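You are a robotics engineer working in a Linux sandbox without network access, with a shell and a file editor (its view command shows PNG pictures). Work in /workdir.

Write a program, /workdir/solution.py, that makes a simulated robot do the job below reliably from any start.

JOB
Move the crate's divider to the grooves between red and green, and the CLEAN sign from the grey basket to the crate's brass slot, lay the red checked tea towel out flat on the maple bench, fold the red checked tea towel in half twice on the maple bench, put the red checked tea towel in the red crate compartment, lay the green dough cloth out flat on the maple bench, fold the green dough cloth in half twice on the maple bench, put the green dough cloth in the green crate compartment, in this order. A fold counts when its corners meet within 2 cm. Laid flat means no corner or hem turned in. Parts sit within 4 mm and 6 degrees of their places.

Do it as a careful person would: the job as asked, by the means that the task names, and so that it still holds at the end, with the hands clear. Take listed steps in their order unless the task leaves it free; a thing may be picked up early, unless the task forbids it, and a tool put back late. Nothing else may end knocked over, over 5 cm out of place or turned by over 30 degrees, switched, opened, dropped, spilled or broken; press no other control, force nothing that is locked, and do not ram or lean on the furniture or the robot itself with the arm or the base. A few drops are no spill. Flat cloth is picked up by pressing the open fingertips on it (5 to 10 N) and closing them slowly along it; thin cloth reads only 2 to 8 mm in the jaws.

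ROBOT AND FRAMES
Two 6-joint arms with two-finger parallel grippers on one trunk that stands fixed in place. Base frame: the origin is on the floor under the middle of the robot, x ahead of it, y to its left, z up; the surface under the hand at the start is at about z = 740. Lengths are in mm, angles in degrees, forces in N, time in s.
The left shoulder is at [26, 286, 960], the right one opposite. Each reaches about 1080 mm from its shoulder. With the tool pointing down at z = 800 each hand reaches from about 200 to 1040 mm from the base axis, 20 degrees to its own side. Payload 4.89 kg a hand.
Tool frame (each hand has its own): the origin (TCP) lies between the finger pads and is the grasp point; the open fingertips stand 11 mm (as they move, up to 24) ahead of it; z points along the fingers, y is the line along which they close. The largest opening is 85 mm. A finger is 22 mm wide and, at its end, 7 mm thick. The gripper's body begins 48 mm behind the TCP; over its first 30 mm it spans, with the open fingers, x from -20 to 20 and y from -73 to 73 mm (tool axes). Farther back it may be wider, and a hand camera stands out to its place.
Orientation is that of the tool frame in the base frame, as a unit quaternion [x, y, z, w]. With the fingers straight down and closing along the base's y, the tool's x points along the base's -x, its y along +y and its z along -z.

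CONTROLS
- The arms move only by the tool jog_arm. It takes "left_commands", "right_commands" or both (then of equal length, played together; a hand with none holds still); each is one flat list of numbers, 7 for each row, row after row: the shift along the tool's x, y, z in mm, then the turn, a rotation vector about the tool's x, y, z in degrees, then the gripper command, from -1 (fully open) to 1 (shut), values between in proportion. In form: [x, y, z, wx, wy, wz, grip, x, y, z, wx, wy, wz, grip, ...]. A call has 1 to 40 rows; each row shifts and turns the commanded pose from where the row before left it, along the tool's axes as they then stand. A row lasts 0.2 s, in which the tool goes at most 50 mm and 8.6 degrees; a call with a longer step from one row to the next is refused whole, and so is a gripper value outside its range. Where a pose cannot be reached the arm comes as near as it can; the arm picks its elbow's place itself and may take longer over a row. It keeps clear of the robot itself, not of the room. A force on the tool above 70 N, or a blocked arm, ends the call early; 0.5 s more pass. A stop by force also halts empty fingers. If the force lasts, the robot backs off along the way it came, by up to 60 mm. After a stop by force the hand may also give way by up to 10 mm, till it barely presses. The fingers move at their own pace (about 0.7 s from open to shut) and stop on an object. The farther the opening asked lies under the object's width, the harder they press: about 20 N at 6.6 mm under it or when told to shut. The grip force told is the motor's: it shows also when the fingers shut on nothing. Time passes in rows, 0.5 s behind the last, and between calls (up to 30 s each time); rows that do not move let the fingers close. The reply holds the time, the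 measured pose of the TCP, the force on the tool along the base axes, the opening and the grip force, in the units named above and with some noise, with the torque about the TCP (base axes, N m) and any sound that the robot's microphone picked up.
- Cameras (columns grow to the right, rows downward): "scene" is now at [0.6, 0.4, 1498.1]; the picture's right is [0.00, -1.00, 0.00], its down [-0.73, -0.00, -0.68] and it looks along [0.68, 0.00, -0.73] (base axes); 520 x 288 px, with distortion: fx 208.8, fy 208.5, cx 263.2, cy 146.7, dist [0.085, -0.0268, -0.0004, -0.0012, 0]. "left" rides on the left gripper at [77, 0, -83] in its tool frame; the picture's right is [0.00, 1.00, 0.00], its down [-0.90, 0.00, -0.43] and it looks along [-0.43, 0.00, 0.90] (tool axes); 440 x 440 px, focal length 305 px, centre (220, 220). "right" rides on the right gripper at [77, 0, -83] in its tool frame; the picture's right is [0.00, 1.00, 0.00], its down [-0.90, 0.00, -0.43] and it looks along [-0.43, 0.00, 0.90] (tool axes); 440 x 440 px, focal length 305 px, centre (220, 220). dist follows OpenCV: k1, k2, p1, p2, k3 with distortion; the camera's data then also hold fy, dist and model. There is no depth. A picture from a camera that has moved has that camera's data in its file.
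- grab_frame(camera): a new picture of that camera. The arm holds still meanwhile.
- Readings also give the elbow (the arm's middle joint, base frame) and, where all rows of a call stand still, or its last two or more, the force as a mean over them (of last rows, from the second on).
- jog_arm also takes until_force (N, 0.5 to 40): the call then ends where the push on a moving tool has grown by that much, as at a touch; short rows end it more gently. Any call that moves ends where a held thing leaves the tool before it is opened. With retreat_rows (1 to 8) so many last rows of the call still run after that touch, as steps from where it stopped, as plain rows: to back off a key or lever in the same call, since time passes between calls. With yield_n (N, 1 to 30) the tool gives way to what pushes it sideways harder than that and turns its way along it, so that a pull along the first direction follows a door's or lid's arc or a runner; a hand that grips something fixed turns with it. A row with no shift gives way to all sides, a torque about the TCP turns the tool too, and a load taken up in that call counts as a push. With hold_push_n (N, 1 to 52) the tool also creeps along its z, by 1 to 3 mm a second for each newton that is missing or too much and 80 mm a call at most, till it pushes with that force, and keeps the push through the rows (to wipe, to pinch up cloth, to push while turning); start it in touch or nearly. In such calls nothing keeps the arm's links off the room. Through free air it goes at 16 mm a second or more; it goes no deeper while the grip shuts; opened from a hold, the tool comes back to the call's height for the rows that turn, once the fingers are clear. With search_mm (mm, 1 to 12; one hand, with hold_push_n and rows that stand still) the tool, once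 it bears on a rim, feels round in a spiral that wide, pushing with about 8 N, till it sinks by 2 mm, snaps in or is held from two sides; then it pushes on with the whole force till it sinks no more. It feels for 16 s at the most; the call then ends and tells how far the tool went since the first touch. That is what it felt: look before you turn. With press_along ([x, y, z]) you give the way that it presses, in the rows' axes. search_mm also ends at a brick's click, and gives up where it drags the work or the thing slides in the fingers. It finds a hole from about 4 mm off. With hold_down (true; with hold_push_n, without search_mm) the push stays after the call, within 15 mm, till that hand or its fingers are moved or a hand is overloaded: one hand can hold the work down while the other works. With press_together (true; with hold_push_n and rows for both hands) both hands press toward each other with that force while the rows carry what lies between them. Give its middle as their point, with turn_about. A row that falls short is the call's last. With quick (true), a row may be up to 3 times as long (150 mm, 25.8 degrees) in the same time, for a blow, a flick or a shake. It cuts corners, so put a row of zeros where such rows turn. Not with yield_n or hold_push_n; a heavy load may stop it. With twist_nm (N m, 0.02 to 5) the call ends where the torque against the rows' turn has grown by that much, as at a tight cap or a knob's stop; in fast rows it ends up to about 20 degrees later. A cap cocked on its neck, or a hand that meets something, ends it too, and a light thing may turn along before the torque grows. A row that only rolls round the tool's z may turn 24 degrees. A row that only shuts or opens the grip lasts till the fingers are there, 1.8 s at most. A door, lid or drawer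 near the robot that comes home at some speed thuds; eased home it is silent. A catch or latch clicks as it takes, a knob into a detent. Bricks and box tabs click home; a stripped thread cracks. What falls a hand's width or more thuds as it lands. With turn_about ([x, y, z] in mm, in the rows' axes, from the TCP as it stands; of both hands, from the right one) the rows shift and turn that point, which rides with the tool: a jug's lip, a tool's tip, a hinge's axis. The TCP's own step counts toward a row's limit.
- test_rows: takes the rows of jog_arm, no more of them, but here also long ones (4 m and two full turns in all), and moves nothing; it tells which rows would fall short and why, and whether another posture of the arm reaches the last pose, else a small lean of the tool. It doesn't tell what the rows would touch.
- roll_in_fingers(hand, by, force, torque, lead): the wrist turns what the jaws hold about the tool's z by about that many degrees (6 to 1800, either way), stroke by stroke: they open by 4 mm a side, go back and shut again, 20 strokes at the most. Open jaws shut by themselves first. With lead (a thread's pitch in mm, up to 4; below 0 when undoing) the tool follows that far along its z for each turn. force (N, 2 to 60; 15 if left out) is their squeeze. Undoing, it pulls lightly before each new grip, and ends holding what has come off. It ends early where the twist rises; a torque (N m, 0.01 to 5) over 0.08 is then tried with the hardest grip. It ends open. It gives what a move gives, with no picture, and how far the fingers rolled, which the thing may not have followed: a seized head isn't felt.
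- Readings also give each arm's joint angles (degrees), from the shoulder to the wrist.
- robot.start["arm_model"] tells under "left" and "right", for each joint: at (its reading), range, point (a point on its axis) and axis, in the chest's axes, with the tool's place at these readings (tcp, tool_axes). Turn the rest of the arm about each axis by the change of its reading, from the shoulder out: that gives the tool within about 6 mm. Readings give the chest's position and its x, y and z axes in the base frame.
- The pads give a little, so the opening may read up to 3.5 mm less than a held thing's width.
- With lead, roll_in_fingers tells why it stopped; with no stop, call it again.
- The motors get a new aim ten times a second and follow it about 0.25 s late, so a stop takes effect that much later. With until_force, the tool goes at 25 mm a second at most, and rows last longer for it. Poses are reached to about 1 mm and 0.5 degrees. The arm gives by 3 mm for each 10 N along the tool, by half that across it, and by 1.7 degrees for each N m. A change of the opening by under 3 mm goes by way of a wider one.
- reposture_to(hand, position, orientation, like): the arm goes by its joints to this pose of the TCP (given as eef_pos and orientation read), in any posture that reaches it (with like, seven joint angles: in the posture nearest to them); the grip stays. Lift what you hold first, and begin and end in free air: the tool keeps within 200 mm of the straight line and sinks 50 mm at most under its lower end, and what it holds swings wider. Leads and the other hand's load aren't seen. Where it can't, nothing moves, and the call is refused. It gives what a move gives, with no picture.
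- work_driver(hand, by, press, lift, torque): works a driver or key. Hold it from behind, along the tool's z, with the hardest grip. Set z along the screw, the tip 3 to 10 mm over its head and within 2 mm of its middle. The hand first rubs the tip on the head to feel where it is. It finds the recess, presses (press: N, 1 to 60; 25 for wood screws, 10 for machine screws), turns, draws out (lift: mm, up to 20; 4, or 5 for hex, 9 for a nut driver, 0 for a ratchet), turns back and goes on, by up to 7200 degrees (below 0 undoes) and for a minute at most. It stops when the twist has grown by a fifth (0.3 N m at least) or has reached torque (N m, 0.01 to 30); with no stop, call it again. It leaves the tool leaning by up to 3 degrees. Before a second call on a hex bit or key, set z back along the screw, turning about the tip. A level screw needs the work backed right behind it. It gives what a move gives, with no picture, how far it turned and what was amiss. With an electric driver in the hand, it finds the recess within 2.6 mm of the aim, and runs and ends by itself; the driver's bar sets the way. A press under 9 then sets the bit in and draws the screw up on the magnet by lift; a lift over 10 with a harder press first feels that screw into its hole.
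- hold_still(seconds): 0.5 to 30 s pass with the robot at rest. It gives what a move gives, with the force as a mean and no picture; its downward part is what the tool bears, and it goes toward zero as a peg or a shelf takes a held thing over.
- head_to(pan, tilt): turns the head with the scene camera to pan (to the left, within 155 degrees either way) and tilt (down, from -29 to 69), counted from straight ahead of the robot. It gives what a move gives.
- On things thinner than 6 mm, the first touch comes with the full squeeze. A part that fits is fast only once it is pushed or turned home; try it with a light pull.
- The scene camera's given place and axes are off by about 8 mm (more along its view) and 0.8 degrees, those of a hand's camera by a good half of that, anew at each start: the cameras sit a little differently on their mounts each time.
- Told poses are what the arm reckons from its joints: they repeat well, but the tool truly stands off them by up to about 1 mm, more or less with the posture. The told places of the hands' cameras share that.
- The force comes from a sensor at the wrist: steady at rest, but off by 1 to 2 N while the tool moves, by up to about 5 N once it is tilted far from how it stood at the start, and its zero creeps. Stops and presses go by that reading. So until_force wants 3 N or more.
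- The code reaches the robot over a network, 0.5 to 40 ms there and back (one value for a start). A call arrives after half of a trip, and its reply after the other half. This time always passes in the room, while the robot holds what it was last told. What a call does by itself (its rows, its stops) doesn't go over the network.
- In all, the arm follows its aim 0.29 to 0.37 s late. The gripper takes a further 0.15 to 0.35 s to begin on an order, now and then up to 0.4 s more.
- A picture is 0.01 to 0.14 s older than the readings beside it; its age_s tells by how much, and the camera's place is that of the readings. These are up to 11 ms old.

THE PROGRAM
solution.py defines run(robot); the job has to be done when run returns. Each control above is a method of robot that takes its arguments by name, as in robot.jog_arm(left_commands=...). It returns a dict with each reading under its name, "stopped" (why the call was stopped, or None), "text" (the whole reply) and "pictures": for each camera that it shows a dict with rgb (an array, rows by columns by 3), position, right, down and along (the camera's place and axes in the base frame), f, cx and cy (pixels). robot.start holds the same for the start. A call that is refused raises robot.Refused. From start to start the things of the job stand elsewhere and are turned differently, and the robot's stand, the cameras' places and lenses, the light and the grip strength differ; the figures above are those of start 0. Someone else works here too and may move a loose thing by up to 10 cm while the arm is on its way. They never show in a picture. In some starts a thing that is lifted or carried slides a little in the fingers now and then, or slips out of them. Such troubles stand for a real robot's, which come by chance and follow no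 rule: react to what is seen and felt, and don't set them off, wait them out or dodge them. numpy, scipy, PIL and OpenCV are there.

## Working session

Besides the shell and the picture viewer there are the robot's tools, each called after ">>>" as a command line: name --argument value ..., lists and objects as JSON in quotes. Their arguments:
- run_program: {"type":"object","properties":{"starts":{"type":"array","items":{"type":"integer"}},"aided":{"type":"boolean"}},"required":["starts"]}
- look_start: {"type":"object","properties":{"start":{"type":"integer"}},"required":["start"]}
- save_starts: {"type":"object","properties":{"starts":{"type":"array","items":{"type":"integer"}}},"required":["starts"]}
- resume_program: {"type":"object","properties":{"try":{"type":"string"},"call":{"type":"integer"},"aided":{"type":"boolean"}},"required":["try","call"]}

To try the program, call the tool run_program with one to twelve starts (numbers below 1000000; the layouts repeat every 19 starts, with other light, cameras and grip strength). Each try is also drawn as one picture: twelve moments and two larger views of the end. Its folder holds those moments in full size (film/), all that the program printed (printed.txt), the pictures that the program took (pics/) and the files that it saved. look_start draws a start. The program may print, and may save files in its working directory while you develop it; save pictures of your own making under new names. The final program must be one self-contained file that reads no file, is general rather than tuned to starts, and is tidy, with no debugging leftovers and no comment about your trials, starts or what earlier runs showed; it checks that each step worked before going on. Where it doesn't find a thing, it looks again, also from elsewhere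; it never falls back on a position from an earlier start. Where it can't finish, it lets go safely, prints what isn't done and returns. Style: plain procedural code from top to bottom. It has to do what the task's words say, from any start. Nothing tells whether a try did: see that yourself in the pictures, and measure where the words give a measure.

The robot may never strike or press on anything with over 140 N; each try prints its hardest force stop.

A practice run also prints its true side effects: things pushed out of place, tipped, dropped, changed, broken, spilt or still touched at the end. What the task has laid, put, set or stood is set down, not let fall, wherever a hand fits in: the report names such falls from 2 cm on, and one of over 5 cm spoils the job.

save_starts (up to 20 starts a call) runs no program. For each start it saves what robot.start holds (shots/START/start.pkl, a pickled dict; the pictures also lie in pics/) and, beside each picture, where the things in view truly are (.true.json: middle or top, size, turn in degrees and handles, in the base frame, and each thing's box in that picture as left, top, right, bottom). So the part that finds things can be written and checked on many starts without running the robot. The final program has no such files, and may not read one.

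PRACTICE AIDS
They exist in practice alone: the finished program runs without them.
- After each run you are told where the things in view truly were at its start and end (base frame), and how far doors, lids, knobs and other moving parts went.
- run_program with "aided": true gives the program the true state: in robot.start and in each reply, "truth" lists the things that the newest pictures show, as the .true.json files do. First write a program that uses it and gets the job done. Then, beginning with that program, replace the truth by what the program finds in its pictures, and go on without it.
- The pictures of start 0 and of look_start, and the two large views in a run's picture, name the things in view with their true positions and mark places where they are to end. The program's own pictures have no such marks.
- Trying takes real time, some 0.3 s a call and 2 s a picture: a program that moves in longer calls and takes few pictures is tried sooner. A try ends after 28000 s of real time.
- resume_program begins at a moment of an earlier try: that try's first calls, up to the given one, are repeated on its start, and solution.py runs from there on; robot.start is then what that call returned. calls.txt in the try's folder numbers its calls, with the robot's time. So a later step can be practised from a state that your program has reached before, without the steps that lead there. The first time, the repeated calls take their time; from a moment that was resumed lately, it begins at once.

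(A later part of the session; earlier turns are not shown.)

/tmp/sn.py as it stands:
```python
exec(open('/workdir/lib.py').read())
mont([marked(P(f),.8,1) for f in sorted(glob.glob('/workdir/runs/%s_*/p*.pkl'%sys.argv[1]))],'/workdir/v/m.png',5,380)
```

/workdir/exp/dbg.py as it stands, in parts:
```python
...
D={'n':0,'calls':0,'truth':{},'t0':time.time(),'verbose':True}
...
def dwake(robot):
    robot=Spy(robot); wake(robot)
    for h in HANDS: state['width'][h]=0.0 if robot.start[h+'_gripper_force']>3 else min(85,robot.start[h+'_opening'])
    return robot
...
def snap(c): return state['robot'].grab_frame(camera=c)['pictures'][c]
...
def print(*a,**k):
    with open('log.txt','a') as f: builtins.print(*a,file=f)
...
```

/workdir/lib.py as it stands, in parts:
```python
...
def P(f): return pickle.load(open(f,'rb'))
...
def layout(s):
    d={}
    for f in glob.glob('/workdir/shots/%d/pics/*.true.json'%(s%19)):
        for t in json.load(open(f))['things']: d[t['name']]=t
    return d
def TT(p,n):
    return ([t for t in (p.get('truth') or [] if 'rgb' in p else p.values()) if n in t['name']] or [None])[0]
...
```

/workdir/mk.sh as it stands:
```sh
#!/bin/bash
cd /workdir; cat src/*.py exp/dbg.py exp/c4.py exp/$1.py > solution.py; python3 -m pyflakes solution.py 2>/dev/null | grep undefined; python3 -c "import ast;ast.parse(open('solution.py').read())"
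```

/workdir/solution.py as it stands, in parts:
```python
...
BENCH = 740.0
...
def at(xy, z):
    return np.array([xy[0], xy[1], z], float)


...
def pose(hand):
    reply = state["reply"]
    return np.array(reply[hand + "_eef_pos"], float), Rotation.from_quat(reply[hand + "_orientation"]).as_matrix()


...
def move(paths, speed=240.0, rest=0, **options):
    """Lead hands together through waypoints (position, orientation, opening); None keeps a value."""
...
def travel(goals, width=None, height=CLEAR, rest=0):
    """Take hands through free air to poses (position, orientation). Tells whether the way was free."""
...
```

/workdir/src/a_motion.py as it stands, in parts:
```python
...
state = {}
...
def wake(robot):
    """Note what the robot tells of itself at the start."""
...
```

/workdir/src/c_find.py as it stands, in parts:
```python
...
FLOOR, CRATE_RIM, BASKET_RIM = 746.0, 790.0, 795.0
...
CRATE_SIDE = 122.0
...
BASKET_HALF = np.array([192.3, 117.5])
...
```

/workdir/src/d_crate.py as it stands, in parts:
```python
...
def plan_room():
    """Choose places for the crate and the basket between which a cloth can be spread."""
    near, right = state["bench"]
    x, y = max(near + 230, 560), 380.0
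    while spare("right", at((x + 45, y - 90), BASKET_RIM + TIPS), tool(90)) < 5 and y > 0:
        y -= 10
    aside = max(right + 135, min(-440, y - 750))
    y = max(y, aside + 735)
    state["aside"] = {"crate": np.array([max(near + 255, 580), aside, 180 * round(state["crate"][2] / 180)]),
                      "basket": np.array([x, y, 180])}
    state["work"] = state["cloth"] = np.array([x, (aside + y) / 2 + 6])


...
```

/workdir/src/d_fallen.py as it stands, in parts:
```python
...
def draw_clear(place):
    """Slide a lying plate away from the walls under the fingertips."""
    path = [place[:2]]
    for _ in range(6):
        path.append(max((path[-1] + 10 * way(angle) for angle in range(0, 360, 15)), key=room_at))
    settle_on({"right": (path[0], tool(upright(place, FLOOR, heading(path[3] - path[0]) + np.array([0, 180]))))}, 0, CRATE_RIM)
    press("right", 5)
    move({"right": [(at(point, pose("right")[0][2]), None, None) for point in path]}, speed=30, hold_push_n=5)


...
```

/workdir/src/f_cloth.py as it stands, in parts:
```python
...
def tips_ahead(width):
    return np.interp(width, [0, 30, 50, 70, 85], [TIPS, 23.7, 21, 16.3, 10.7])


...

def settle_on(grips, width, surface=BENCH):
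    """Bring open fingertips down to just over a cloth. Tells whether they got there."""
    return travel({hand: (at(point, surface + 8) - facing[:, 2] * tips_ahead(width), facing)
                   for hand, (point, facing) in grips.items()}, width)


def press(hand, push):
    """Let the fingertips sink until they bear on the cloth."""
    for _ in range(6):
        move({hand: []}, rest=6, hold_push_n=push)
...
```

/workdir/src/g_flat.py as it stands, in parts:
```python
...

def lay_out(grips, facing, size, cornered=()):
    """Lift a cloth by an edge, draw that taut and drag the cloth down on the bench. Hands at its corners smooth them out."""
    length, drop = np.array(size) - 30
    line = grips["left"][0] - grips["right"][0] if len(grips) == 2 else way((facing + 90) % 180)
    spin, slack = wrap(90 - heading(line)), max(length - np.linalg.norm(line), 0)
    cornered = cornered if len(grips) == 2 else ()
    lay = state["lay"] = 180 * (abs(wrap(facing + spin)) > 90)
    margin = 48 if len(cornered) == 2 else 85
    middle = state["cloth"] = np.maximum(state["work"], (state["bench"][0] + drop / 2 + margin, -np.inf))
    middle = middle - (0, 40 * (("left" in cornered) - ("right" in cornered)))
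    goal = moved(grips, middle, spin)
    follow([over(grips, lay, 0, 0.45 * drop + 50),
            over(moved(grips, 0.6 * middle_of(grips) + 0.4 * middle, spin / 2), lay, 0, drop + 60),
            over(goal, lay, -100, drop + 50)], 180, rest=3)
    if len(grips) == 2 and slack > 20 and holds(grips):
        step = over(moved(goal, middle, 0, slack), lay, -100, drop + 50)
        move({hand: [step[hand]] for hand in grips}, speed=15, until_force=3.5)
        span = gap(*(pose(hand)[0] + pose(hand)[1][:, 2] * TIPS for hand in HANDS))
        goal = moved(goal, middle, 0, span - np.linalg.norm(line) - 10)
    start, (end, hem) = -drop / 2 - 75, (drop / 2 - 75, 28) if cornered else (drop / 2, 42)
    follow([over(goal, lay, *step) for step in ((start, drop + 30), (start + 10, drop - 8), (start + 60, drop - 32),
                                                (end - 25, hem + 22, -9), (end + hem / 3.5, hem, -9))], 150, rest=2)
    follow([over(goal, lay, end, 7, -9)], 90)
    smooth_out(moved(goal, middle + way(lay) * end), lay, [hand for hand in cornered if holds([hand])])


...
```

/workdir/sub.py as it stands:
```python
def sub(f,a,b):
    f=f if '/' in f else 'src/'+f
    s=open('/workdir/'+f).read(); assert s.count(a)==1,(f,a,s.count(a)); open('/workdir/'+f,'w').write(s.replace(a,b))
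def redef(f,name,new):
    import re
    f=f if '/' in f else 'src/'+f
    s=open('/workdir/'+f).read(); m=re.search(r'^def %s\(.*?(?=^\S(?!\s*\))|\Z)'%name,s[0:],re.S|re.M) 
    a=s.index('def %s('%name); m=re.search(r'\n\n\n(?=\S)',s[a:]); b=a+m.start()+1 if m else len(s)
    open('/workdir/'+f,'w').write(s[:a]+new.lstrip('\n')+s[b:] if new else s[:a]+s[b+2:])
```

View /workdir/runs/069_start389/film.png

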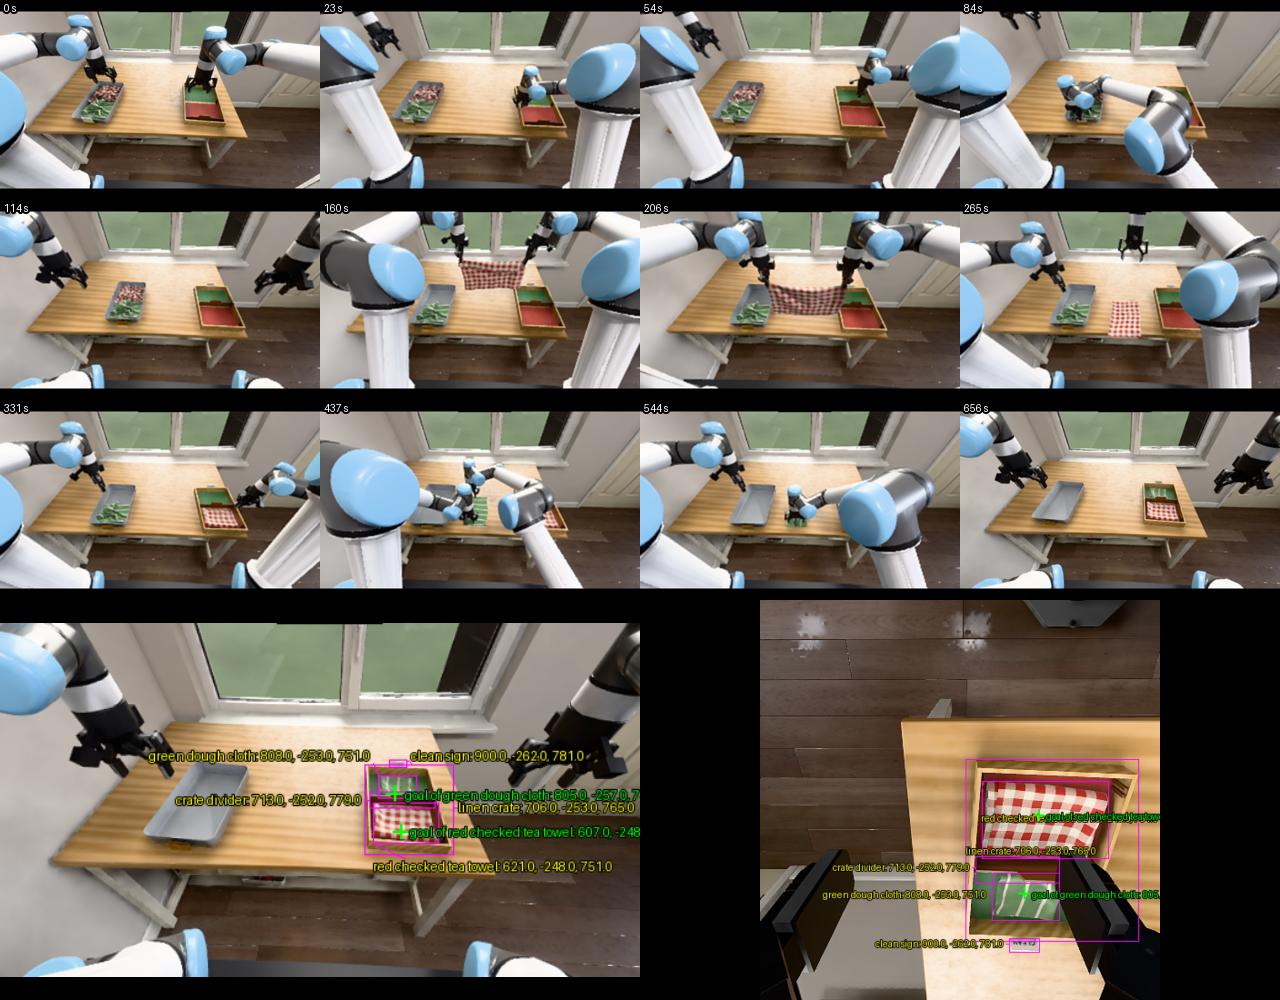

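```bash
cd /workdir && cat > exp/r.py <<'E'
@guarded
def run(robot):
    print(robot.start['stopped']); print(robot.start['text'][:1100])
    robot=dwake(robot); D['verbose']=False
    for c in ('scene','right','left'): snap(c)
E
./mk.sh r
```

```text
(no output)
```

>>> resume_program --try "069_start389" --call 84 --aided true

```text
start 389: the program ran to its end; ended at 169 s after 3 calls; force stops 1, the hardest at 94 N; side effects: linen crate is still touched; check towel is still touched; picture: runs/072_start389/film.png
truly, at the start (base frame, mm): linen crate middle [706.0, -254.0, 765.0], turned 87.0 degrees; crate divider middle [538.0, -246.0, 779.0], turned 87.0 degrees; clean sign middle [490.0, 505.0, 781.0], turned -95.0 degrees; red checked tea towel middle [770.0, 482.0, 759.0], its own corners [[877.0, 582.0, 746.0], [682.0, 600.0, 768.0], [691.0, 380.0, 747.0], [848.0, 369.0, 749.0]], 32% lying open; maple bench top [860.0, 190.0, 740.0], turned 90.0 degrees; red crate compartment top [607.0, -249.0, 746.0], turned 87.0 degrees; green dough cloth middle [598.0, 497.0, 758.0], its own corners [[682.0, 573.0, 766.0], [512.0, 599.0, 753.0], [498.0, 405.0, 745.0], [684.0, 394.0, 745.0]], 46% lying open; green crate compartment top [805.0, -258.0, 746.0], turned 87.0 degrees; grey wash basket middle [682.0, 489.0, 767.0], turned -95.0 degrees
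truly, at the end (base frame, mm): linen crate middle [655.0, -351.0, 765.0], turned 90.0 degrees; crate divider middle [662.0, -349.0, 779.0], turned 90.0 degrees; clean sign middle [850.0, -350.0, 781.0], turned 90.0 degrees; red checked tea towel middle [657.0, -30.0, 745.0], its own corners [[816.0, 169.0, 741.0], [571.0, 185.0, 742.0], [581.0, -220.0, 752.0], [772.0, -213.0, 769.0]], 78% lying open; maple bench top [860.0, 190.0, 740.0], turned 90.0 degrees; red crate compartment top [557.0, -352.0, 746.0], turned 90.0 degrees; green dough cloth middle [570.0, 378.0, 757.0], its own corners [[669.0, 462.0, 745.0], [475.0, 474.0, 754.0], [475.0, 279.0, 745.0], [673.0, 283.0, 745.0]], 50% lying open; grey wash basket middle [652.0, 376.0, 767.0], turned -90.0 degrees
```

```bash
cd /workdir; cat runs/072_start389/log.txt; python3 /tmp/sn.py 072
```

```text
None
clock: 168.6
left_eef_pos: [584.4, 166.1, 789.7]
left_orientation: [0.741, 0.667, 0.058, 0.051]
left_wrist_force: [0.1, 0.4, 0.1]
left_mean force: [-0.01, 0.21, 0.2]
left_moment: [-0.07, 0.04, 0.02]
left_opening: 2.4
left_gripper_force: 31.0
left_joint angles: [13.5, 28.9, 0.0, 115.4, 152.9, 92.3, -82.6]
left_elbow: [258.1, 365.1, 1332.0]
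right_eef_pos: [591.9, -221.6, 818.0]
right_orientation: [-0.673, 0.719, 0.011, 0.173]
right_wrist_force: [1.6, -0.2, 2.9]
right_mean force: [2.15, -0.07, 2.25]
right_moment: [0.04, 0.23, 0.07]
right_opening: 50.4
right_gripper_force: 0.0
right_joint angles: [0.5, 23.2, 0.0, 124.0, 161.3, 75.8, -83.8]
right_elbow: [227.1, -411.1, 1351.1]
right joints allow a turn about the tool's z of: [250.0, -90.0]
chest position: [0.3, 0.1, 960.2]
chest axes: [[1.0, 0.0, 0.0], [0.0, 1.0, 0.0], [0.0, 0.0, 1.0]]
head pan, tilt: [2.3, 45.8]
stops so far: 1, the hardest at 94 N
```

View /workdir/v/m.png

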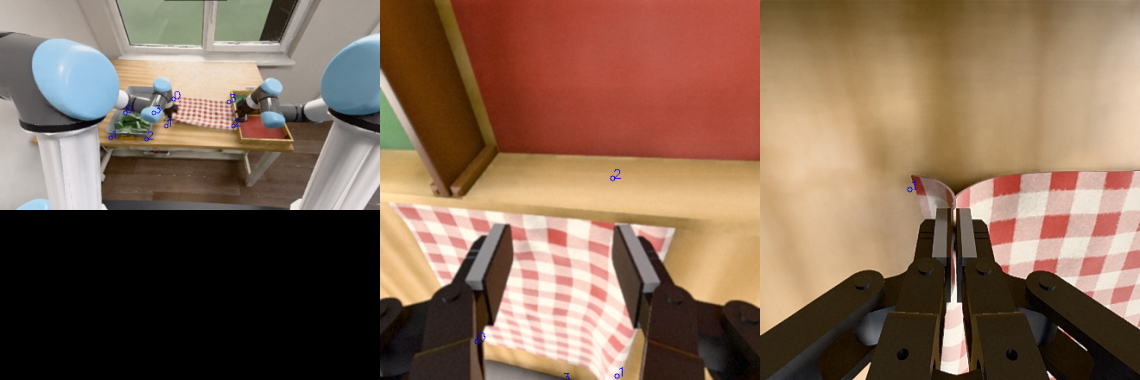

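```bash
cd /workdir && cat src/c_find.py | head -40; python3 - <<'E'
exec(open('/workdir/lib.py').read())
st=P('/workdir/shots/0/start.pkl')
class R: start=st
wake(R)
for s in range(19):
    t=TT(layout(s),'bench'); m=t.get('centre') or t['top']; sz=sorted(t['size'][:2])
    state.update(bench=np.array([m[0]-sz[0]/2,m[1]-sz[1]/2]),crate=np.array([0,0,0.])); plan_room()
    print(s,state['bench'],m[1]+sz[1]/2,state['aside']['crate'][:2],state['aside']['basket'][:2],state['work'])
E
```

```text
# ---------------------------------------------------------------- finding the bench, the crate and the basket
# A place is (x, y, heading). The crate's lies between the middle grooves and points to the green end;
# the basket's lies in its middle and points to the sign's pocket.

FLOOR, CRATE_RIM, BASKET_RIM = 746.0, 790.0, 795.0
RED, GREEN = -1, 1
CRATE_ENDS = {RED: 200.0, GREEN: 176.0}
CRATE_SIDE = 122.0
CRATE_WALL = 7.0
BASKET_HALF = np.array([192.3, 117.5])
STRIP, END_GROOVES = 10.0, -174.0
SLOT, POCKET = 188.5, 199.2
DIVIDER_HALF, DIVIDER_TOP, SIGN_TOP = 120.5, 812.0, 816.0
GREENNESS, REDNESS, WARMTH = np.array([-1, 1, 0]), np.array([1, -2, 1]), np.array([1, 0, -1])


def hue(rgb, kind):
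    """How strongly each pixel has a kind of colour, whatever its brightness."""
    return (rgb @ kind.astype(np.float32)) / (rgb.sum(axis=-1, dtype=np.float32) + 30)


def is_green(rgb):
    return (hue(rgb, GREENNESS) > 0.035) & (rgb[..., 1] > 1.08 * rgb[..., 2])


def is_red(rgb):
    return (hue(rgb, REDNESS) > 0.16) & (rgb[..., 2] > 0.4 * rgb[..., 1])


def is_wood(rgb):
    """Where wood shows, or glare on it."""
    plain = (hue(rgb, GREENNESS) < -0.02) & (hue(rgb, REDNESS) < 0.06) & (rgb[..., 0] > 50)
    usual = np.median(hue(rgb, WARMTH)[plain] if plain.any() else 1)
    return plain & (hue(rgb, WARMTH) > 0.55 * usual) | (rgb[..., :2].min(axis=-1) > 215) & (rgb[..., 0] > 243)


def within(points, half):
    return (np.abs(points) < half).all(axis=-1)
0 [ 395. -690.] 670.0 [ 650. -440.] [625. 340.] [625. -44.]
1 [ 395. -490.] 870.0 [ 650. -355.] [625. 380.] [625.   18.5]
2 [ 395. -690.] 670.0 [ 650. -440.] [625. 340.] [625. -44.]
3 [ 345. -640.] 720.0 [ 600. -440.] [575. 380.] [575. -24.]
4 [ 395. -490.] 870.0 [ 650. -355.] [625. 380.] [625.   18.5]
5 [ 345. -540.] 820.0 [ 600. -405.] [575. 380.] [575.   -6.5]
6 [ 295. -590.] 770.0 [ 580 -440] [560. 380.] [560. -24.]
7 [ 445. -540.] 820.0 [ 700. -405.] [675. 330.] [675.  -31.5]
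8 [ 345. -590.] 770.0 [ 600. -440.] [575. 380.] [575. -24.]
9 [ 445. -490.] 870.0 [ 700. -355.] [675. 380.] [675.   18.5]
10 [ 395. -540.] 820.0 [ 650. -405.] [625. 340.] [625.  -26.5]
11 [ 395. -590.] 770.0 [ 650. -440.] [625. 340.] [625. -44.]
12 [ 295. -590.] 770.0 [ 580 -440] [560. 380.] [560. -24.]
13 [ 395. -690.] 670.0 [ 650. -440.] [625. 340.] [625. -44.]
14 [ 395. -690.] 670.0 [ 650. -440.] [625. 340.] [625. -44.]
15 [ 495. -590.] 770.0 [ 750. -455.] [725. 280.] [725.  -81.5]
16 [ 295. -690.] 670.0 [ 580 -440] [560. 380.] [560. -24.]
17 [ 395. -590.] 770.0 [ 650. -440.] [625. 340.] [625. -44.]
18 [ 445. -640.] 720.0 [ 700. -460.] [675. 290.] [675. -79.]
```

```bash
cd /workdir && cat > /tmp/ed.py <<'E'
from sub import *
sub('d_crate.py','''    aside = max(right + 135, min(-440, y - 750))
    y = max(y, aside + 735)''','''    aside = max(right + 112, min(-440, y - 780))
    y = max(y, aside + 760)''')
sub('g_flat.py','''    margin = 48 if len(cornered) == 2 else 85
    middle = state["cloth"] = np.maximum(state["work"], (state["bench"][0] + drop / 2 + margin, -np.inf))
    middle = middle - (0, 40 * (("left" in cornered) - ("right" in cornered)))
''','''    middle = state["cloth"] = room_for(length, drop, cornered)
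''')
sub('g_flat.py','''def lay_out(''','''def room_for(length, drop, cornered):
    """Middle for a lay at which the hands keep clear of the crate and the basket, with room for their strokes."""
    wanted = state["work"] + (0, 40 * (("right" in cornered) - ("left" in cornered)))
    nearest = state["bench"][0] + drop / 2 + (48 if len(cornered) == 2 else 85)
    return np.clip(wanted, (nearest, state["crate"][1] + CRATE_SIDE + length / 2 + 44),
                   (np.inf, state["basket"][1] - BASKET_HALF[1] - length / 2 - 30))


def lay_out(''')
redef('f_cloth.py','settle_on','''
def settle_on(grips, width, surface=BENCH):
    """Bring open fingertips down to just over a cloth, feeling their way below the rims. Tells whether they got there."""
    high, low = ({hand: (at(point, z) - facing[:, 2] * tips_ahead(width), facing) for hand, (point, facing) in grips.items()}
                 for z in (BASKET_RIM, surface + 8))
    if travel(high, width):
        move({hand: [(*low[hand], None)] for hand in grips}, speed=25, until_force=15)
    return all(pose(hand)[0][2] < low[hand][0][2] + 15 for hand in grips)
''')
E
PYTHONPATH=/workdir python3 /tmp/ed.py; cat src/*.py > solution.py; awk 'length>128' solution.py; grep -n "free_spot" -A4 src/d_fallen.py | head -30; grep -n '"bench"\]\[1\]\|= state\["bench"\]$\|state\["bench"\] =' src/*.py; sed -n '/^def survey/,$p' src/c_find.py
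```

```text
98:def free_spot():
99-    """A place on the bare bench beside the crate, pointing away from the right arm."""
100-    spot = np.array([max(state["bench"][0] + 120, 520), state["crate"][1] + 300])
101-    return at(spot, bearing("right", spot))
102-
--
175:    place = free_spot()
176-    travel({"right": (at(place, grip + 25), tool(place[2] - 90))}, height=grip + 90)
177-    lower("right", BENCH + TIPS + 5, 8)
178-    for width in (opening("right") + 3.5, 24):
179-        set_jaws({"right": width}, rest=0)
--
184:    goal, likely = free_spot(), []
185-    for attempt in range(7):
186-        place, stands = find_plate(plate, likely + middles)
187-        if place is None or stands:
188-            return place
src/c_find.py:215:            state["bench"] = rough["bench"] + (state["crate"] - rough["crate"])[:2]
src/d_crate.py:29:    near, right = state["bench"]
def survey():
    """Find the bench, the crate and the basket, and learn from them how the hands' cameras sit."""
    for extra in (0, 60, 120):
        rough = overview()
        state["divider"] = END_GROOVES
        pictures = {name: [] for name in THINGS}
        for yaw, distance, aside in ((-70, 510, 0), (0, 340, 100), (0, 340, -100), (70, 450, 0)):
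            travel({hand: viewpoint(hand, at(rough[name][:2] + (aside, 0), 765), distance + extra, yaw)
                    for name, (hand, _, _) in THINGS.items()}, rest=2)
            for name, (hand, _, _) in THINGS.items():
                state["mounts"][hand] = np.zeros(6)
                pictures[name].append(photo(hand))
        shares = []
        for name, (hand, finder, outline) in THINGS.items():
            place = finder(pictures[name][0], rough[name], 130)
            state[name], state["mounts"][hand], share = fit(
                pictures[name], rough[name] if place is None else place, outline, remount=True)
            shares.append(share)
        if min(shares) > 0.8:
            state["bench"] = rough["bench"] + (state["crate"] - rough["crate"])[:2]
            state["homes"] = {name: state[name] for name in THINGS}
            return
    raise RuntimeError("the crate and the basket cannot be measured")


def find(name):
    """Look for the crate or the basket from above and note its place. Gives the picture."""
    hand, finder, outline = THINGS[name]
    middle = state[name]
    for yaw, distance in ((0, 440), (50, 520), (-50, 500), (0, 480)):
        picture = look(hand, at(middle, 765), distance, yaw)
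        place = finder(picture, middle, 150)
        if place is not None:
            place, _, share = fit([picture], place, outline)
            if share > 0.4 and gap(place[:2], middle[:2]) < 60:
                state[name] = place
                return picture
        middle = overview()[name] if place is None else place
    raise RuntimeError(f"the {name} cannot be found")
```

```bash
cd /workdir; cat src/b_vision.py src/d_fallen.py; sed -n 41,195p src/c_find.py
```

```text
# ---------------------------------------------------------------- cameras

def lens(picture):
    matrix = np.array([[picture["f"], 0, picture["cx"]], [0, picture.get("fy", picture["f"]), picture["cy"]], [0, 0, 1]])
    return matrix, np.array(picture.get("dist", np.zeros(5)), float)


def axes_of(picture):
    return np.array([picture["right"], picture["down"], picture["along"]], float).T


def project(picture, points):
    """Pixels at which points of the base frame show; far outside the picture for those behind it."""
    seen = (np.asarray(points, float) - picture["position"]) @ axes_of(picture)
    matrix, (k1, k2, p1, p2, k3) = lens(picture)
    depth = np.maximum(seen[..., 2], 1e-3)
    x, y = seen[..., 0] / depth, seen[..., 1] / depth
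    r = np.minimum(x * x + y * y, 2.6)
    swell = 1 + r * (k1 + r * (k2 + r * k3))
    x, y = x * swell + 2 * p1 * x * y + p2 * (r + 2 * x * x), y * swell + p1 * (r + 2 * y * y) + 2 * p2 * x * y
    pixels = np.stack([x * matrix[0, 0] + matrix[0, 2], y * matrix[1, 1] + matrix[1, 2]], axis=-1) - 0.5
    return np.where(seen[..., 2:] > 1, np.clip(pixels, -1e4, 1e4), -1e4)


def rays(picture, pixels):
    flat = cv2.undistortPoints(np.reshape(np.asarray(pixels, float) + 0.5, (-1, 1, 2)), *lens(picture))[:, 0]
    return np.column_stack([flat, np.ones(len(flat))]) @ axes_of(picture).T


def on_level(picture, pixels, z):
    """Places (x, y) at height z that show at these pixels."""
    out = rays(picture, pixels)
    return np.array(picture["position"][:2]) + out[:, :2] * (z - picture["position"][2]) / np.minimum(out[:, 2:], -1e-3)


def sample(picture, points, image=None):
    """Values of the picture, or of an image made from it, at a table of points; zero outside."""
    pixels = project(picture, points).astype(np.float32)
    return cv2.remap(picture["rgb"] if image is None else image, pixels[..., 0], pixels[..., 1], cv2.INTER_LINEAR)


def grid(middle, reach, z, step):
    """Square table of level points; its rows run along x and its columns along y."""
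    offsets = np.arange(-reach, reach + step / 2, step)
    x, y = np.meshgrid(middle[0] + offsets, middle[1] + offsets, indexing="ij")
    return np.stack([x, y, np.full_like(x, z)], axis=-1)


def remounted(picture, error):
    """The picture with its camera shifted and turned in its own axes."""
    axes = axes_of(picture)
    right, down, along = (axes @ turn(error[3:])).T
    return {**picture, "position": picture["position"] + axes @ error[:3], "right": right, "down": down, "along": along}


def photo(camera):
    return remounted(state["robot"].grab_frame(camera=camera)["pictures"][camera], state["mounts"][camera])


def viewpoint(hand, target, distance, swing=0.0):
    """Pose from which a hand's camera sees a point clear of the fingers, as steeply as the arm allows."""
    outward = bearing(hand, target)
    yaw = outward + swing
    for tilt in range(0, 61, 5):
        orientation = leaning(tilt, outward) @ tool(yaw, -17)
        position = target - orientation @ (CAMERA + distance * unit([-0.29, 0, 0.96]))
        if spare(hand, position, orientation) > 12:
            break
    return position, orientation


def look(hand, target, distance, swing=0.0):
    travel({hand: viewpoint(hand, target, distance, swing)}, OPEN, rest=2)
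    return photo(hand)


# ---------------------------------------------------------------- recovering a plate that has slipped
# The place of a standing plate points the way it faces, that of a lying one to its top.

def paleness(picture, table):
    rgb = sample(picture, table)
    return np.uint8(np.clip(2.0 * rgb[..., 2] - 0.8 * rgb.max(axis=-1), 0, 255))


def lettering(picture, table):
    red = sample(picture, table)[..., 0]
    return 1 - (red + 20.0) / (cv2.morphologyEx(red, cv2.MORPH_CLOSE, np.ones((21, 21))) + 20.0)


def brownness(picture, table):
    red = hue(cv2.GaussianBlur(sample(picture, table), (0, 0), 1.5), REDNESS)
    red -= np.minimum(cv2.blur(red, (25, 25)) + 0.06, 0) / 2
    free = ~behind(picture, table, "basket") & (table[..., :2] > state["bench"] + 10).all(axis=-1)
    free |= within(local(state["crate"], table[..., :2]), (CRATE_ENDS[RED], CRATE_SIDE + CRATE_WALL))
    return np.uint8(np.interp(red, (-0.02, 0.06, 0.11, 0.2), (0, 240, 240, 0)) * free)


SIGN = {"half": np.array([35.0, 30.0]), "body": 70, "fill": 1.0,
        "shade": paleness, "mark": lettering, "marked": (15, 0)}
DIVIDER = {"half": np.array([33.0, 118.0]), "body": 45, "fill": 0.78,
           "shade": brownness, "mark": brownness, "marked": (-23, 75)}
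FINE = 0.75


def patches(image, table, least, most):
    """Middle, heading across, sides and area of each bright patch of an image, at any level, with an area in a range."""
    for level in range(20, 240, 4):
        for cells in cv2.findContours(np.uint8(image > level), cv2.RETR_LIST, cv2.CHAIN_APPROX_SIMPLE)[0]:
            if least < cv2.contourArea(cells) * FINE ** 2 < most and 30 < cells.min() and cells.max() < len(image) - 30:
                outline = table[cells[:, 0, 1], cells[:, 0, 0], :2].astype(np.float32)
                middle, sides, angle = cv2.minAreaRect(outline)
                if np.median(image[cv2.fillPoly(np.zeros_like(image), [cells], 1) > 0]) > level + 8:
                    yield at(middle, angle + 90 * (sides[0] > sides[1])), np.sort(sides), area(outline)


def lying_in(picture, plate, middle):
    """Place at which a plate lies flat, or None. The lettering, or the divider's wide foot, tells the way round."""
    def marking(place):
        band = world(place, np.add(plate["marked"], list(itertools.product(range(-4, 5), range(-19, 20)))))
        return mark[tuple(np.int32((band - table[0, 0, :2]) / FINE).T)].mean()

    table, size = grid(middle, 270, FLOOR, FINE), np.sort(2 * plate["half"])
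    shade, mark = plate["shade"](picture, table), plate["mark"](picture, table)
    face = cv2.morphologyEx(cv2.medianBlur(shade, 5), cv2.MORPH_OPEN, np.ones((5, 5)))
    options = [(0.3, None)]
    for place, sides, extent in patches(face, table, *size.prod() * plate["fill"] * np.array([0.66, 1.3])):
        blank, marked = sorted((place + (0, 0, spin + 90 * (plate is SIGN)) for spin in (0, 180)), key=marking)
        if marking(marked) > 0.01 + 1.3 * marking(blank):
            options.append((abs(extent / sides.prod() - plate["fill"]) + np.abs(sides / size - 1).sum() / 3, marked))
    return min(options, key=lambda option: option[0])[1]


def standing_in(picture, plate, middle):
    """Place at which a plate stands outside the middle grooves, showing there at each of its heights, or None."""
    tables = [grid(middle, 270, BENCH + part * plate["body"], FINE) for part in (0.96, 0.6, 0.35)]
    shades = [cv2.medianBlur(plate["shade"](picture, table), 3) for table in tables]
    options, length = [(0.4, None)], 2 * plate["half"][1]
    for place, sides, extent in patches(np.min(shades, axis=0), tables[0], 2 * length, 20 * length):
        top = shades[0][tuple(np.int32((place[:2] - tables[0][0, 0, :2]) / FINE))]
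        if (top > 1.2 * np.percentile(shades[0], 80) and (place[:2] > state["bench"]).all()
                and not within(local(state["crate"], place[:2]), (STRIP, CRATE_SIDE))):
            options.append((plate["fill"] - extent / sides.prod() + 2 * abs(sides[1] / length - 1), place))
    return min(options, key=lambda option: option[0])[1]


def find_plate(plate, middles):
    """Look round about some places for a plate, and again from close by. Gives its place and whether it stands."""
    for middle in middles:
        picture = look("right", at(middle, BENCH), 430)
        for finder in (lying_in, standing_in):
            rough = finder(picture, plate, middle)
            if rough is not None:
                place = finder(look("right", at(world(rough, (30, 0)), BENCH), 250 + plate["half"][1], 20), plate, rough)
                if place is not None and gap(place[:2], rough[:2]) < 20:
                    return place, finder is standing_in
    return None, False


def ground_at(point):
    """Height of what a thing may rest on at a point."""
    if within(local(state["basket"], point[:2]), BASKET_HALF):
        return FLOOR + 25
    return FLOOR if within(local(state["crate"], point[:2]) + (12, 0), (188, CRATE_SIDE)) else BENCH


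def room_at(point):
    """Distance of a point from the nearest wall of the basket or of a compartment."""
    crate = np.abs(np.abs(local(state["crate"], point)) - (92, 0)) - (92, CRATE_SIDE)
    return min(abs(crate.max()), abs((np.abs(local(state["basket"], point)) - BASKET_HALF).max()))


def free_spot():
    """A place on the bare bench beside the crate, pointing away from the right arm."""
    spot = np.array([max(state["bench"][0] + 120, 520), state["crate"][1] + 300])
    return at(spot, bearing("right", spot))


def upright(xy, z, yaws):
    """Of some headings for the right hand's camera, that with which the arm stands best at a place."""
    return max(yaws, key=lambda yaw: spare("right", at(xy, z), tool(yaw)) - abs(wrap(yaw)) / 100)


def draw_clear(place):
    """Slide a lying plate away from the walls under the fingertips."""
    path = [place[:2]]
    for _ in range(6):
        path.append(max((path[-1] + 10 * way(angle) for angle in range(0, 360, 15)), key=room_at))
    settle_on({"right": (path[0], tool(upright(place, FLOOR, heading(path[3] - path[0]) + np.array([0, 180]))))}, 0, CRATE_RIM)
    press("right", 5)
    move({"right": [(at(point, pose("right")[0][2]), None, None) for point in path]}, speed=30, hold_push_n=5)


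def take_by_edges(point, facing, width):
    """Shut the fingers on two edges of a lying plate that are so far apart. Tells whether it is held."""
    settle_on({"right": (point, facing)}, width + 16, ground_at(point) + 5)
    press("right", 7)
    gather(["right"], width - 14, 7, 3)
    return abs(opening("right") - width) < 8


def shift_plate(plate, place, goal):
    """Carry a lying plate to a place on the bench."""
    spin, width = np.clip(wrap(goal[2] - place[2]), -150, 150), 2 * plate["half"].min()
    yaw = max(place[2] + 90 * (plate is DIVIDER) + np.array([0, 180]), key=lambda yaw: min(
        spare("right", at(place, FLOOR), tool(yaw)), spare("right", at(goal, FLOOR), tool(yaw + spin))))
    if take_by_edges(place[:2], tool(yaw), width):
        rise("right", BASKET_RIM + 45)
        travel({"right": (at(goal, BENCH + 40), tool(yaw + spin))}, height=BASKET_RIM + 45)
        lower("right", BENCH + tips_ahead(width), 4)
    set_jaws({"right": width + 16}, rest=0)


def raise_sign(place):
    """Take the lying sign near its top and turn it up onto its bottom edge. Tells whether it was held until it stood."""
    half, width = SIGN["half"] * (1, 2)
    if take_by_edges(world(place, (half - 11, 0)), tool(place[2], -50), width):
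        (position, facing), quarter = pose("right"), leaning(90, place[2])
        position = at(place, BENCH) + quarter @ (position - at(world(place, (-half, 0)), BENCH + 2.5))
        travel({"right": (position + UP * 6, quarter @ facing)}, height=BENCH + 115, rest=1)
        move({"right": [(position - UP * 6, None, None)]}, speed=5, until_force=4)
    held = abs(opening("right") - width) < 8
    set_jaws({"right": width + 16}, 4, 0)
    return held


def raise_divider(place):
    """Turn the lying divider upright in the air, where the left hand takes it to stand it on the bench."""
    width, passed = 2 * DIVIDER["half"][0], False
    middle, grip = at(world(place, (130, 0)), 980), at(way(place[2] + 90) * 72, 12)
    if take_by_edges(place[:2], tool(place[2] + 90), width):
        (position, facing), quarter = pose("right"), leaning(90, place[2])
        travel({"right": (middle + quarter @ (position - at(place, BENCH + 3)), quarter @ facing)}, height=middle[2])
        passed = abs(opening("right") - width) < 8 and take("left", middle + grip, tool(place[2] - 90), 30, 50)
        if not passed:
            travel({"right": (position + UP * 2, facing), "left": parked("left")}, height=middle[2])
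    set_jaws({"right": width + 16}, rest=0)
    if passed:
        move({"right": [(pose("right")[0] - at(way(place[2]) * 40, 0), None, None)]})
        travel({"right": parked("right")})
        travel({"left": (at(place, BENCH + width / 2 + 14) + grip, pose("left")[1])}, rest=1)
        lower("left", BENCH + width / 2 + grip[2] - 5)
        for jaws in (10, 30):
            set_jaws({"left": jaws}, rest=0)
        travel({"left": parked("left")})


def stand_plate(grip):
    """Stand a plate that is held at about some height squarely on the bench, so that it can be taken anew."""
    place = free_spot()
    travel({"right": (at(place, grip + 25), tool(place[2] - 90))}, height=grip + 90)
    lower("right", BENCH + TIPS + 5, 8)
    for width in (opening("right") + 3.5, 24):
        set_jaws({"right": width}, rest=0)


def recover(plate, middles):
    """Look for a plate and stand it on the bench if it lies flat. Gives the place where it stands, or None."""
    goal, likely = free_spot(), []
    for attempt in range(7):
        place, stands = find_plate(plate, likely + middles)
        if place is None or stands:
            return place
        likely = [place, goal]
        if room_at(place[:2]) < (50 if attempt else 65) and (plate is SIGN or abs(local(state["crate"], place[:2])[0]) > 90):
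            draw_clear(place)
        elif gap(place[:2], goal[:2]) > 40 or abs(wrap(place[2] - goal[2])) > 35:
            shift_plate(plate, place, goal)
            likely.reverse()
        elif plate is DIVIDER:
            raise_divider(place)
        elif raise_sign(place):
            return place
    return None


def search(picture, middle, reach, z, angles, layers, stencils):
    """Place at which stencils best match layers of the picture seen from above, and the share that matches."""
    table = grid(middle, reach + 270, z, 6)
    seen = [layer.astype(np.float32) for layer in layers(sample(picture, table))]
    best = (-np.inf, None)
    for angle in angles:
        shapes = [shape.astype(np.float32) for shape in
                  stencils(local(np.array([0, 0, angle]), grid((0, 0), 270, z, 6)[..., :2]))]
        score = sum(cv2.matchTemplate(layer, shape, cv2.TM_CCORR) for layer, shape in zip(seen, shapes))
        row, column = np.unravel_index(score.argmax(), score.shape)
        share = score.max() / sum(shape.clip(0).sum() for shape in shapes)
        if share > best[0]:
            best = (share, at(table[row + 45, column + 45], angle))
    return best[1], best[0]


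def crate_stencils(points):
    inside = np.array([CRATE_ENDS[GREEN], CRATE_SIDE])
    return [2.0 * (within(points, inside) & (side * points[..., 0] > 0)) - within(points, inside + 35)
            for side in (GREEN, RED)]


def basket_stencils(points):
    return [1.0 * within(points, BASKET_HALF + 22) - 2.0 * within(points, BASKET_HALF) + 0.9 * within(points, BASKET_HALF - 25)]


def crate_edges(eye):
    """Rows (u, v, z, outward u, outward v, colour) on the outlines of the painted floors, as seen from a place."""
    width = CRATE_SIDE
    rows = []
    for side, length in CRATE_ENDS.items():
        for v in np.arange(-108, 109, 6):
            if state["divider"] is None or side * state["divider"] < 50:
                rows.append((side * length, v, FLOOR if side * eye[0] < length else CRATE_RIM, side, 0, side))
            if state["divider"] == END_GROOVES or side * eye[0] > 25:
                rows.append((side * STRIP, v, FLOOR, -side, 0, side))
        for u, wall in itertools.product(np.arange(24, 150, 5), (1, -1)):
            rows.append((side * u, wall * width, FLOOR if wall * eye[1] < width else CRATE_RIM, 0, wall, side))
    return np.array([row for row in rows if row[5] == GREEN or not state["filled"]], float)


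def basket_edges(eye):
    """Rows like those of the crate, on the outline of the basket's rim against the bench."""
    length, width = BASKET_HALF
    rows = []
    for side in (1, -1):
        if side * eye[1] < width + 20:
            rows += [(u, side * width, BASKET_RIM, 0, side, 0) for u in np.arange(-160, 161, 8)]
        if side * eye[0] < length + 20:
            rows += [(side * length, v, BASKET_RIM, side, 0, 0) for v in np.arange(-88, 89, 4) if side < 0 or abs(v) > 44]
    return np.array(rows, float)


def trace(picture, place, edges, span):
    """Those edges that show within a span of where a place puts them, and their pixels."""
    steps = np.linspace(-span - 4, span + 4, 81)
    lines = world(place, edges[:, None, :2] + edges[:, None, 3:5] * steps[:, None])
    lines = np.dstack([lines, np.repeat(edges[:, 2:3], len(steps), axis=1)])
    rgb = sample(picture, lines, picture["rgb"].astype(np.float32))
    colour = edges[:, 5:]
    light = rgb.sum(axis=-1).mean(axis=1, keepdims=True) + 30
    value = np.select([colour > 0, colour < 0], [rgb @ GREENNESS / light, rgb @ REDNESS / light], -hue(rgb, WARMTH))
    pitch = steps[1] - steps[0]
    fall = -ndimage.gaussian_filter1d(value, 1.5 / pitch, order=1, mode="nearest") / pitch
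    peak = fall[:, 1:-1].argmax(axis=1) + 1
    before, top, after = (fall[np.arange(len(edges)), peak + k] for k in (-1, 0, 1))
    offset = steps[peak] + pitch * np.clip((after - before) / (4 * top - 2 * before - 2 * after + 1e-9), -1, 1)
    good = (top > 0.012) & (np.abs(offset) < span) & (rgb.max(axis=-1).min(axis=1) > 5)
    found = np.column_stack([world(place, edges[:, :2] + edges[:, 3:5] * offset[:, None]), edges[:, 2]])
    return edges[good], project(picture, found[good])


def fit(pictures, place, outline, remount=False):
    """Refine a place, and on request the mounting of the camera, so that an outline matches the pictures."""
    def misses(values, traces):
        error = values[3:] if remount else np.zeros(6)
        parts = [error / [15, 15, 15, 1.5, 1.5, 1.5] * span / 3, (values[:3] - place) / 200]
        for picture, (edges, pixels) in zip(pictures, traces):
            if len(edges):
                points = local(values[:3], on_level(remounted(picture, error), pixels, edges[:, 2:3]))
                parts.append(((points - edges[:, :2]) * edges[:, 3:5]).sum(axis=1))
        return np.concatenate(parts)

    values = np.concatenate([place, np.zeros(6 * remount)])
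    for span in (24, 14, 6, 3):
        seen = [remounted(picture, values[3:]) if remount else picture for picture in pictures]
        models = [outline(local(values[:3], picture["position"][:2])) for picture in seen]
        traces = [trace(picture, values[:3], edges, span) for picture, edges in zip(seen, models)]
        values = optimize.least_squares(misses, values, args=(traces,), loss="cauchy", f_scale=span / 5).x
    shown = sum(within(project(picture, np.column_stack([world(values[:3], edges[:, :2]), edges[:, 2]])) - 220, 215).sum()
                for picture, edges in zip(seen, models))
    share = (np.abs(misses(values, traces)[9:]) < 2.5).sum() / max(shown, 80)
    return values[:3], values[3:], share


def crate_in(picture, middle, reach):
    """Rough place of the crate in a picture, or None."""
    place, share = search(picture, middle, reach, FLOOR + 8, range(0, 360, 5),
                          lambda rgb: (is_green(rgb), is_red(rgb)), crate_stencils)
    return place if share > 0.3 else None


def basket_in(picture, middle, reach):
    """Rough place of the basket in a picture, or None."""
    place, share = search(picture, middle, reach, BASKET_RIM - 10, range(90, 270, 4),
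                          lambda rgb: (is_wood(rgb),), basket_stencils)
    return place if share > 0.15 else None


def bench_in(picture, crate):
    """x of the bench's near edge and y of its right edge, or None."""
    table = grid((750, -100), 900, BENCH, 5)
    rgb = sample(picture, table)
    usual = np.median(rgb[130:170, 170:230], axis=(0, 1))
    wood = is_wood(rgb) & (rgb[..., 0] > 0.62 * usual[0]) & (hue(rgb, WARMTH) > 0.75 * hue(usual, WARMTH))
    wood |= within(local(crate, table[..., :2]), (215, 140))
    stencil = np.full((56, 136), -2.0, np.float32)
    stencil[16:, 16:] = 1
    score = cv2.matchTemplate(wood.astype(np.float32), stencil, cv2.TM_CCORR)[:140, :150]
    row, column = np.unravel_index(score.argmax(), score.shape)
    return table[row + 16, column + 16, :2] if score.max() > 0.25 * (stencil > 0).sum() else None


def near_edge_in(picture, middle):
    """x of the bench's near edge round about a place, or None."""
    table = grid(middle, 45, BENCH, 0.5)
    light = ndimage.gaussian_filter1d(np.median(sample(picture, table)[..., 0], axis=1), 3, order=1)
    return table[light.argmax(), 0, 0] if light.max() > 3 else None


def shows_red_end(picture, crate):
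    """Whether the red floor shows behind the end grooves, so that the divider cannot stand in them."""
    band = [[at(world(crate, (END_GROOVES - u, v)), FLOOR) for v in range(-90, 91, 10)] for u in (8, 14)]
    return (hue(sample(picture, np.array(band)), REDNESS) > 0.18).mean() > 0.4


THINGS = {"crate": ("right", crate_in, crate_edges), "basket": ("left", basket_in, basket_edges)}


def overview():
    """Rough places of the bench's corner, the crate and the basket, from the head's camera."""
    for pan, aside in ((None, 400), (0, 330), (-20, 450), (20, 450)):
        travel({hand: (at((600, side * aside), 1200), tool()) for hand, side in zip(HANDS, (1, -1))}, OPEN, rest=1)
        if pan is not None:
            state["robot"].head_to(pan=pan, tilt=48)
        picture = photo("scene")
        found = {"crate": crate_in(picture, (750, -100), 500), "basket": basket_in(picture, (650, 330), 330)}
        found["bench"] = None if found["crate"] is None else bench_in(picture, found["crate"])
        if all(place is not None for place in found.values()):
            return found
    raise RuntimeError("the " + " and the ".join(name for name in found if found[name] is None) + " cannot be seen")
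```

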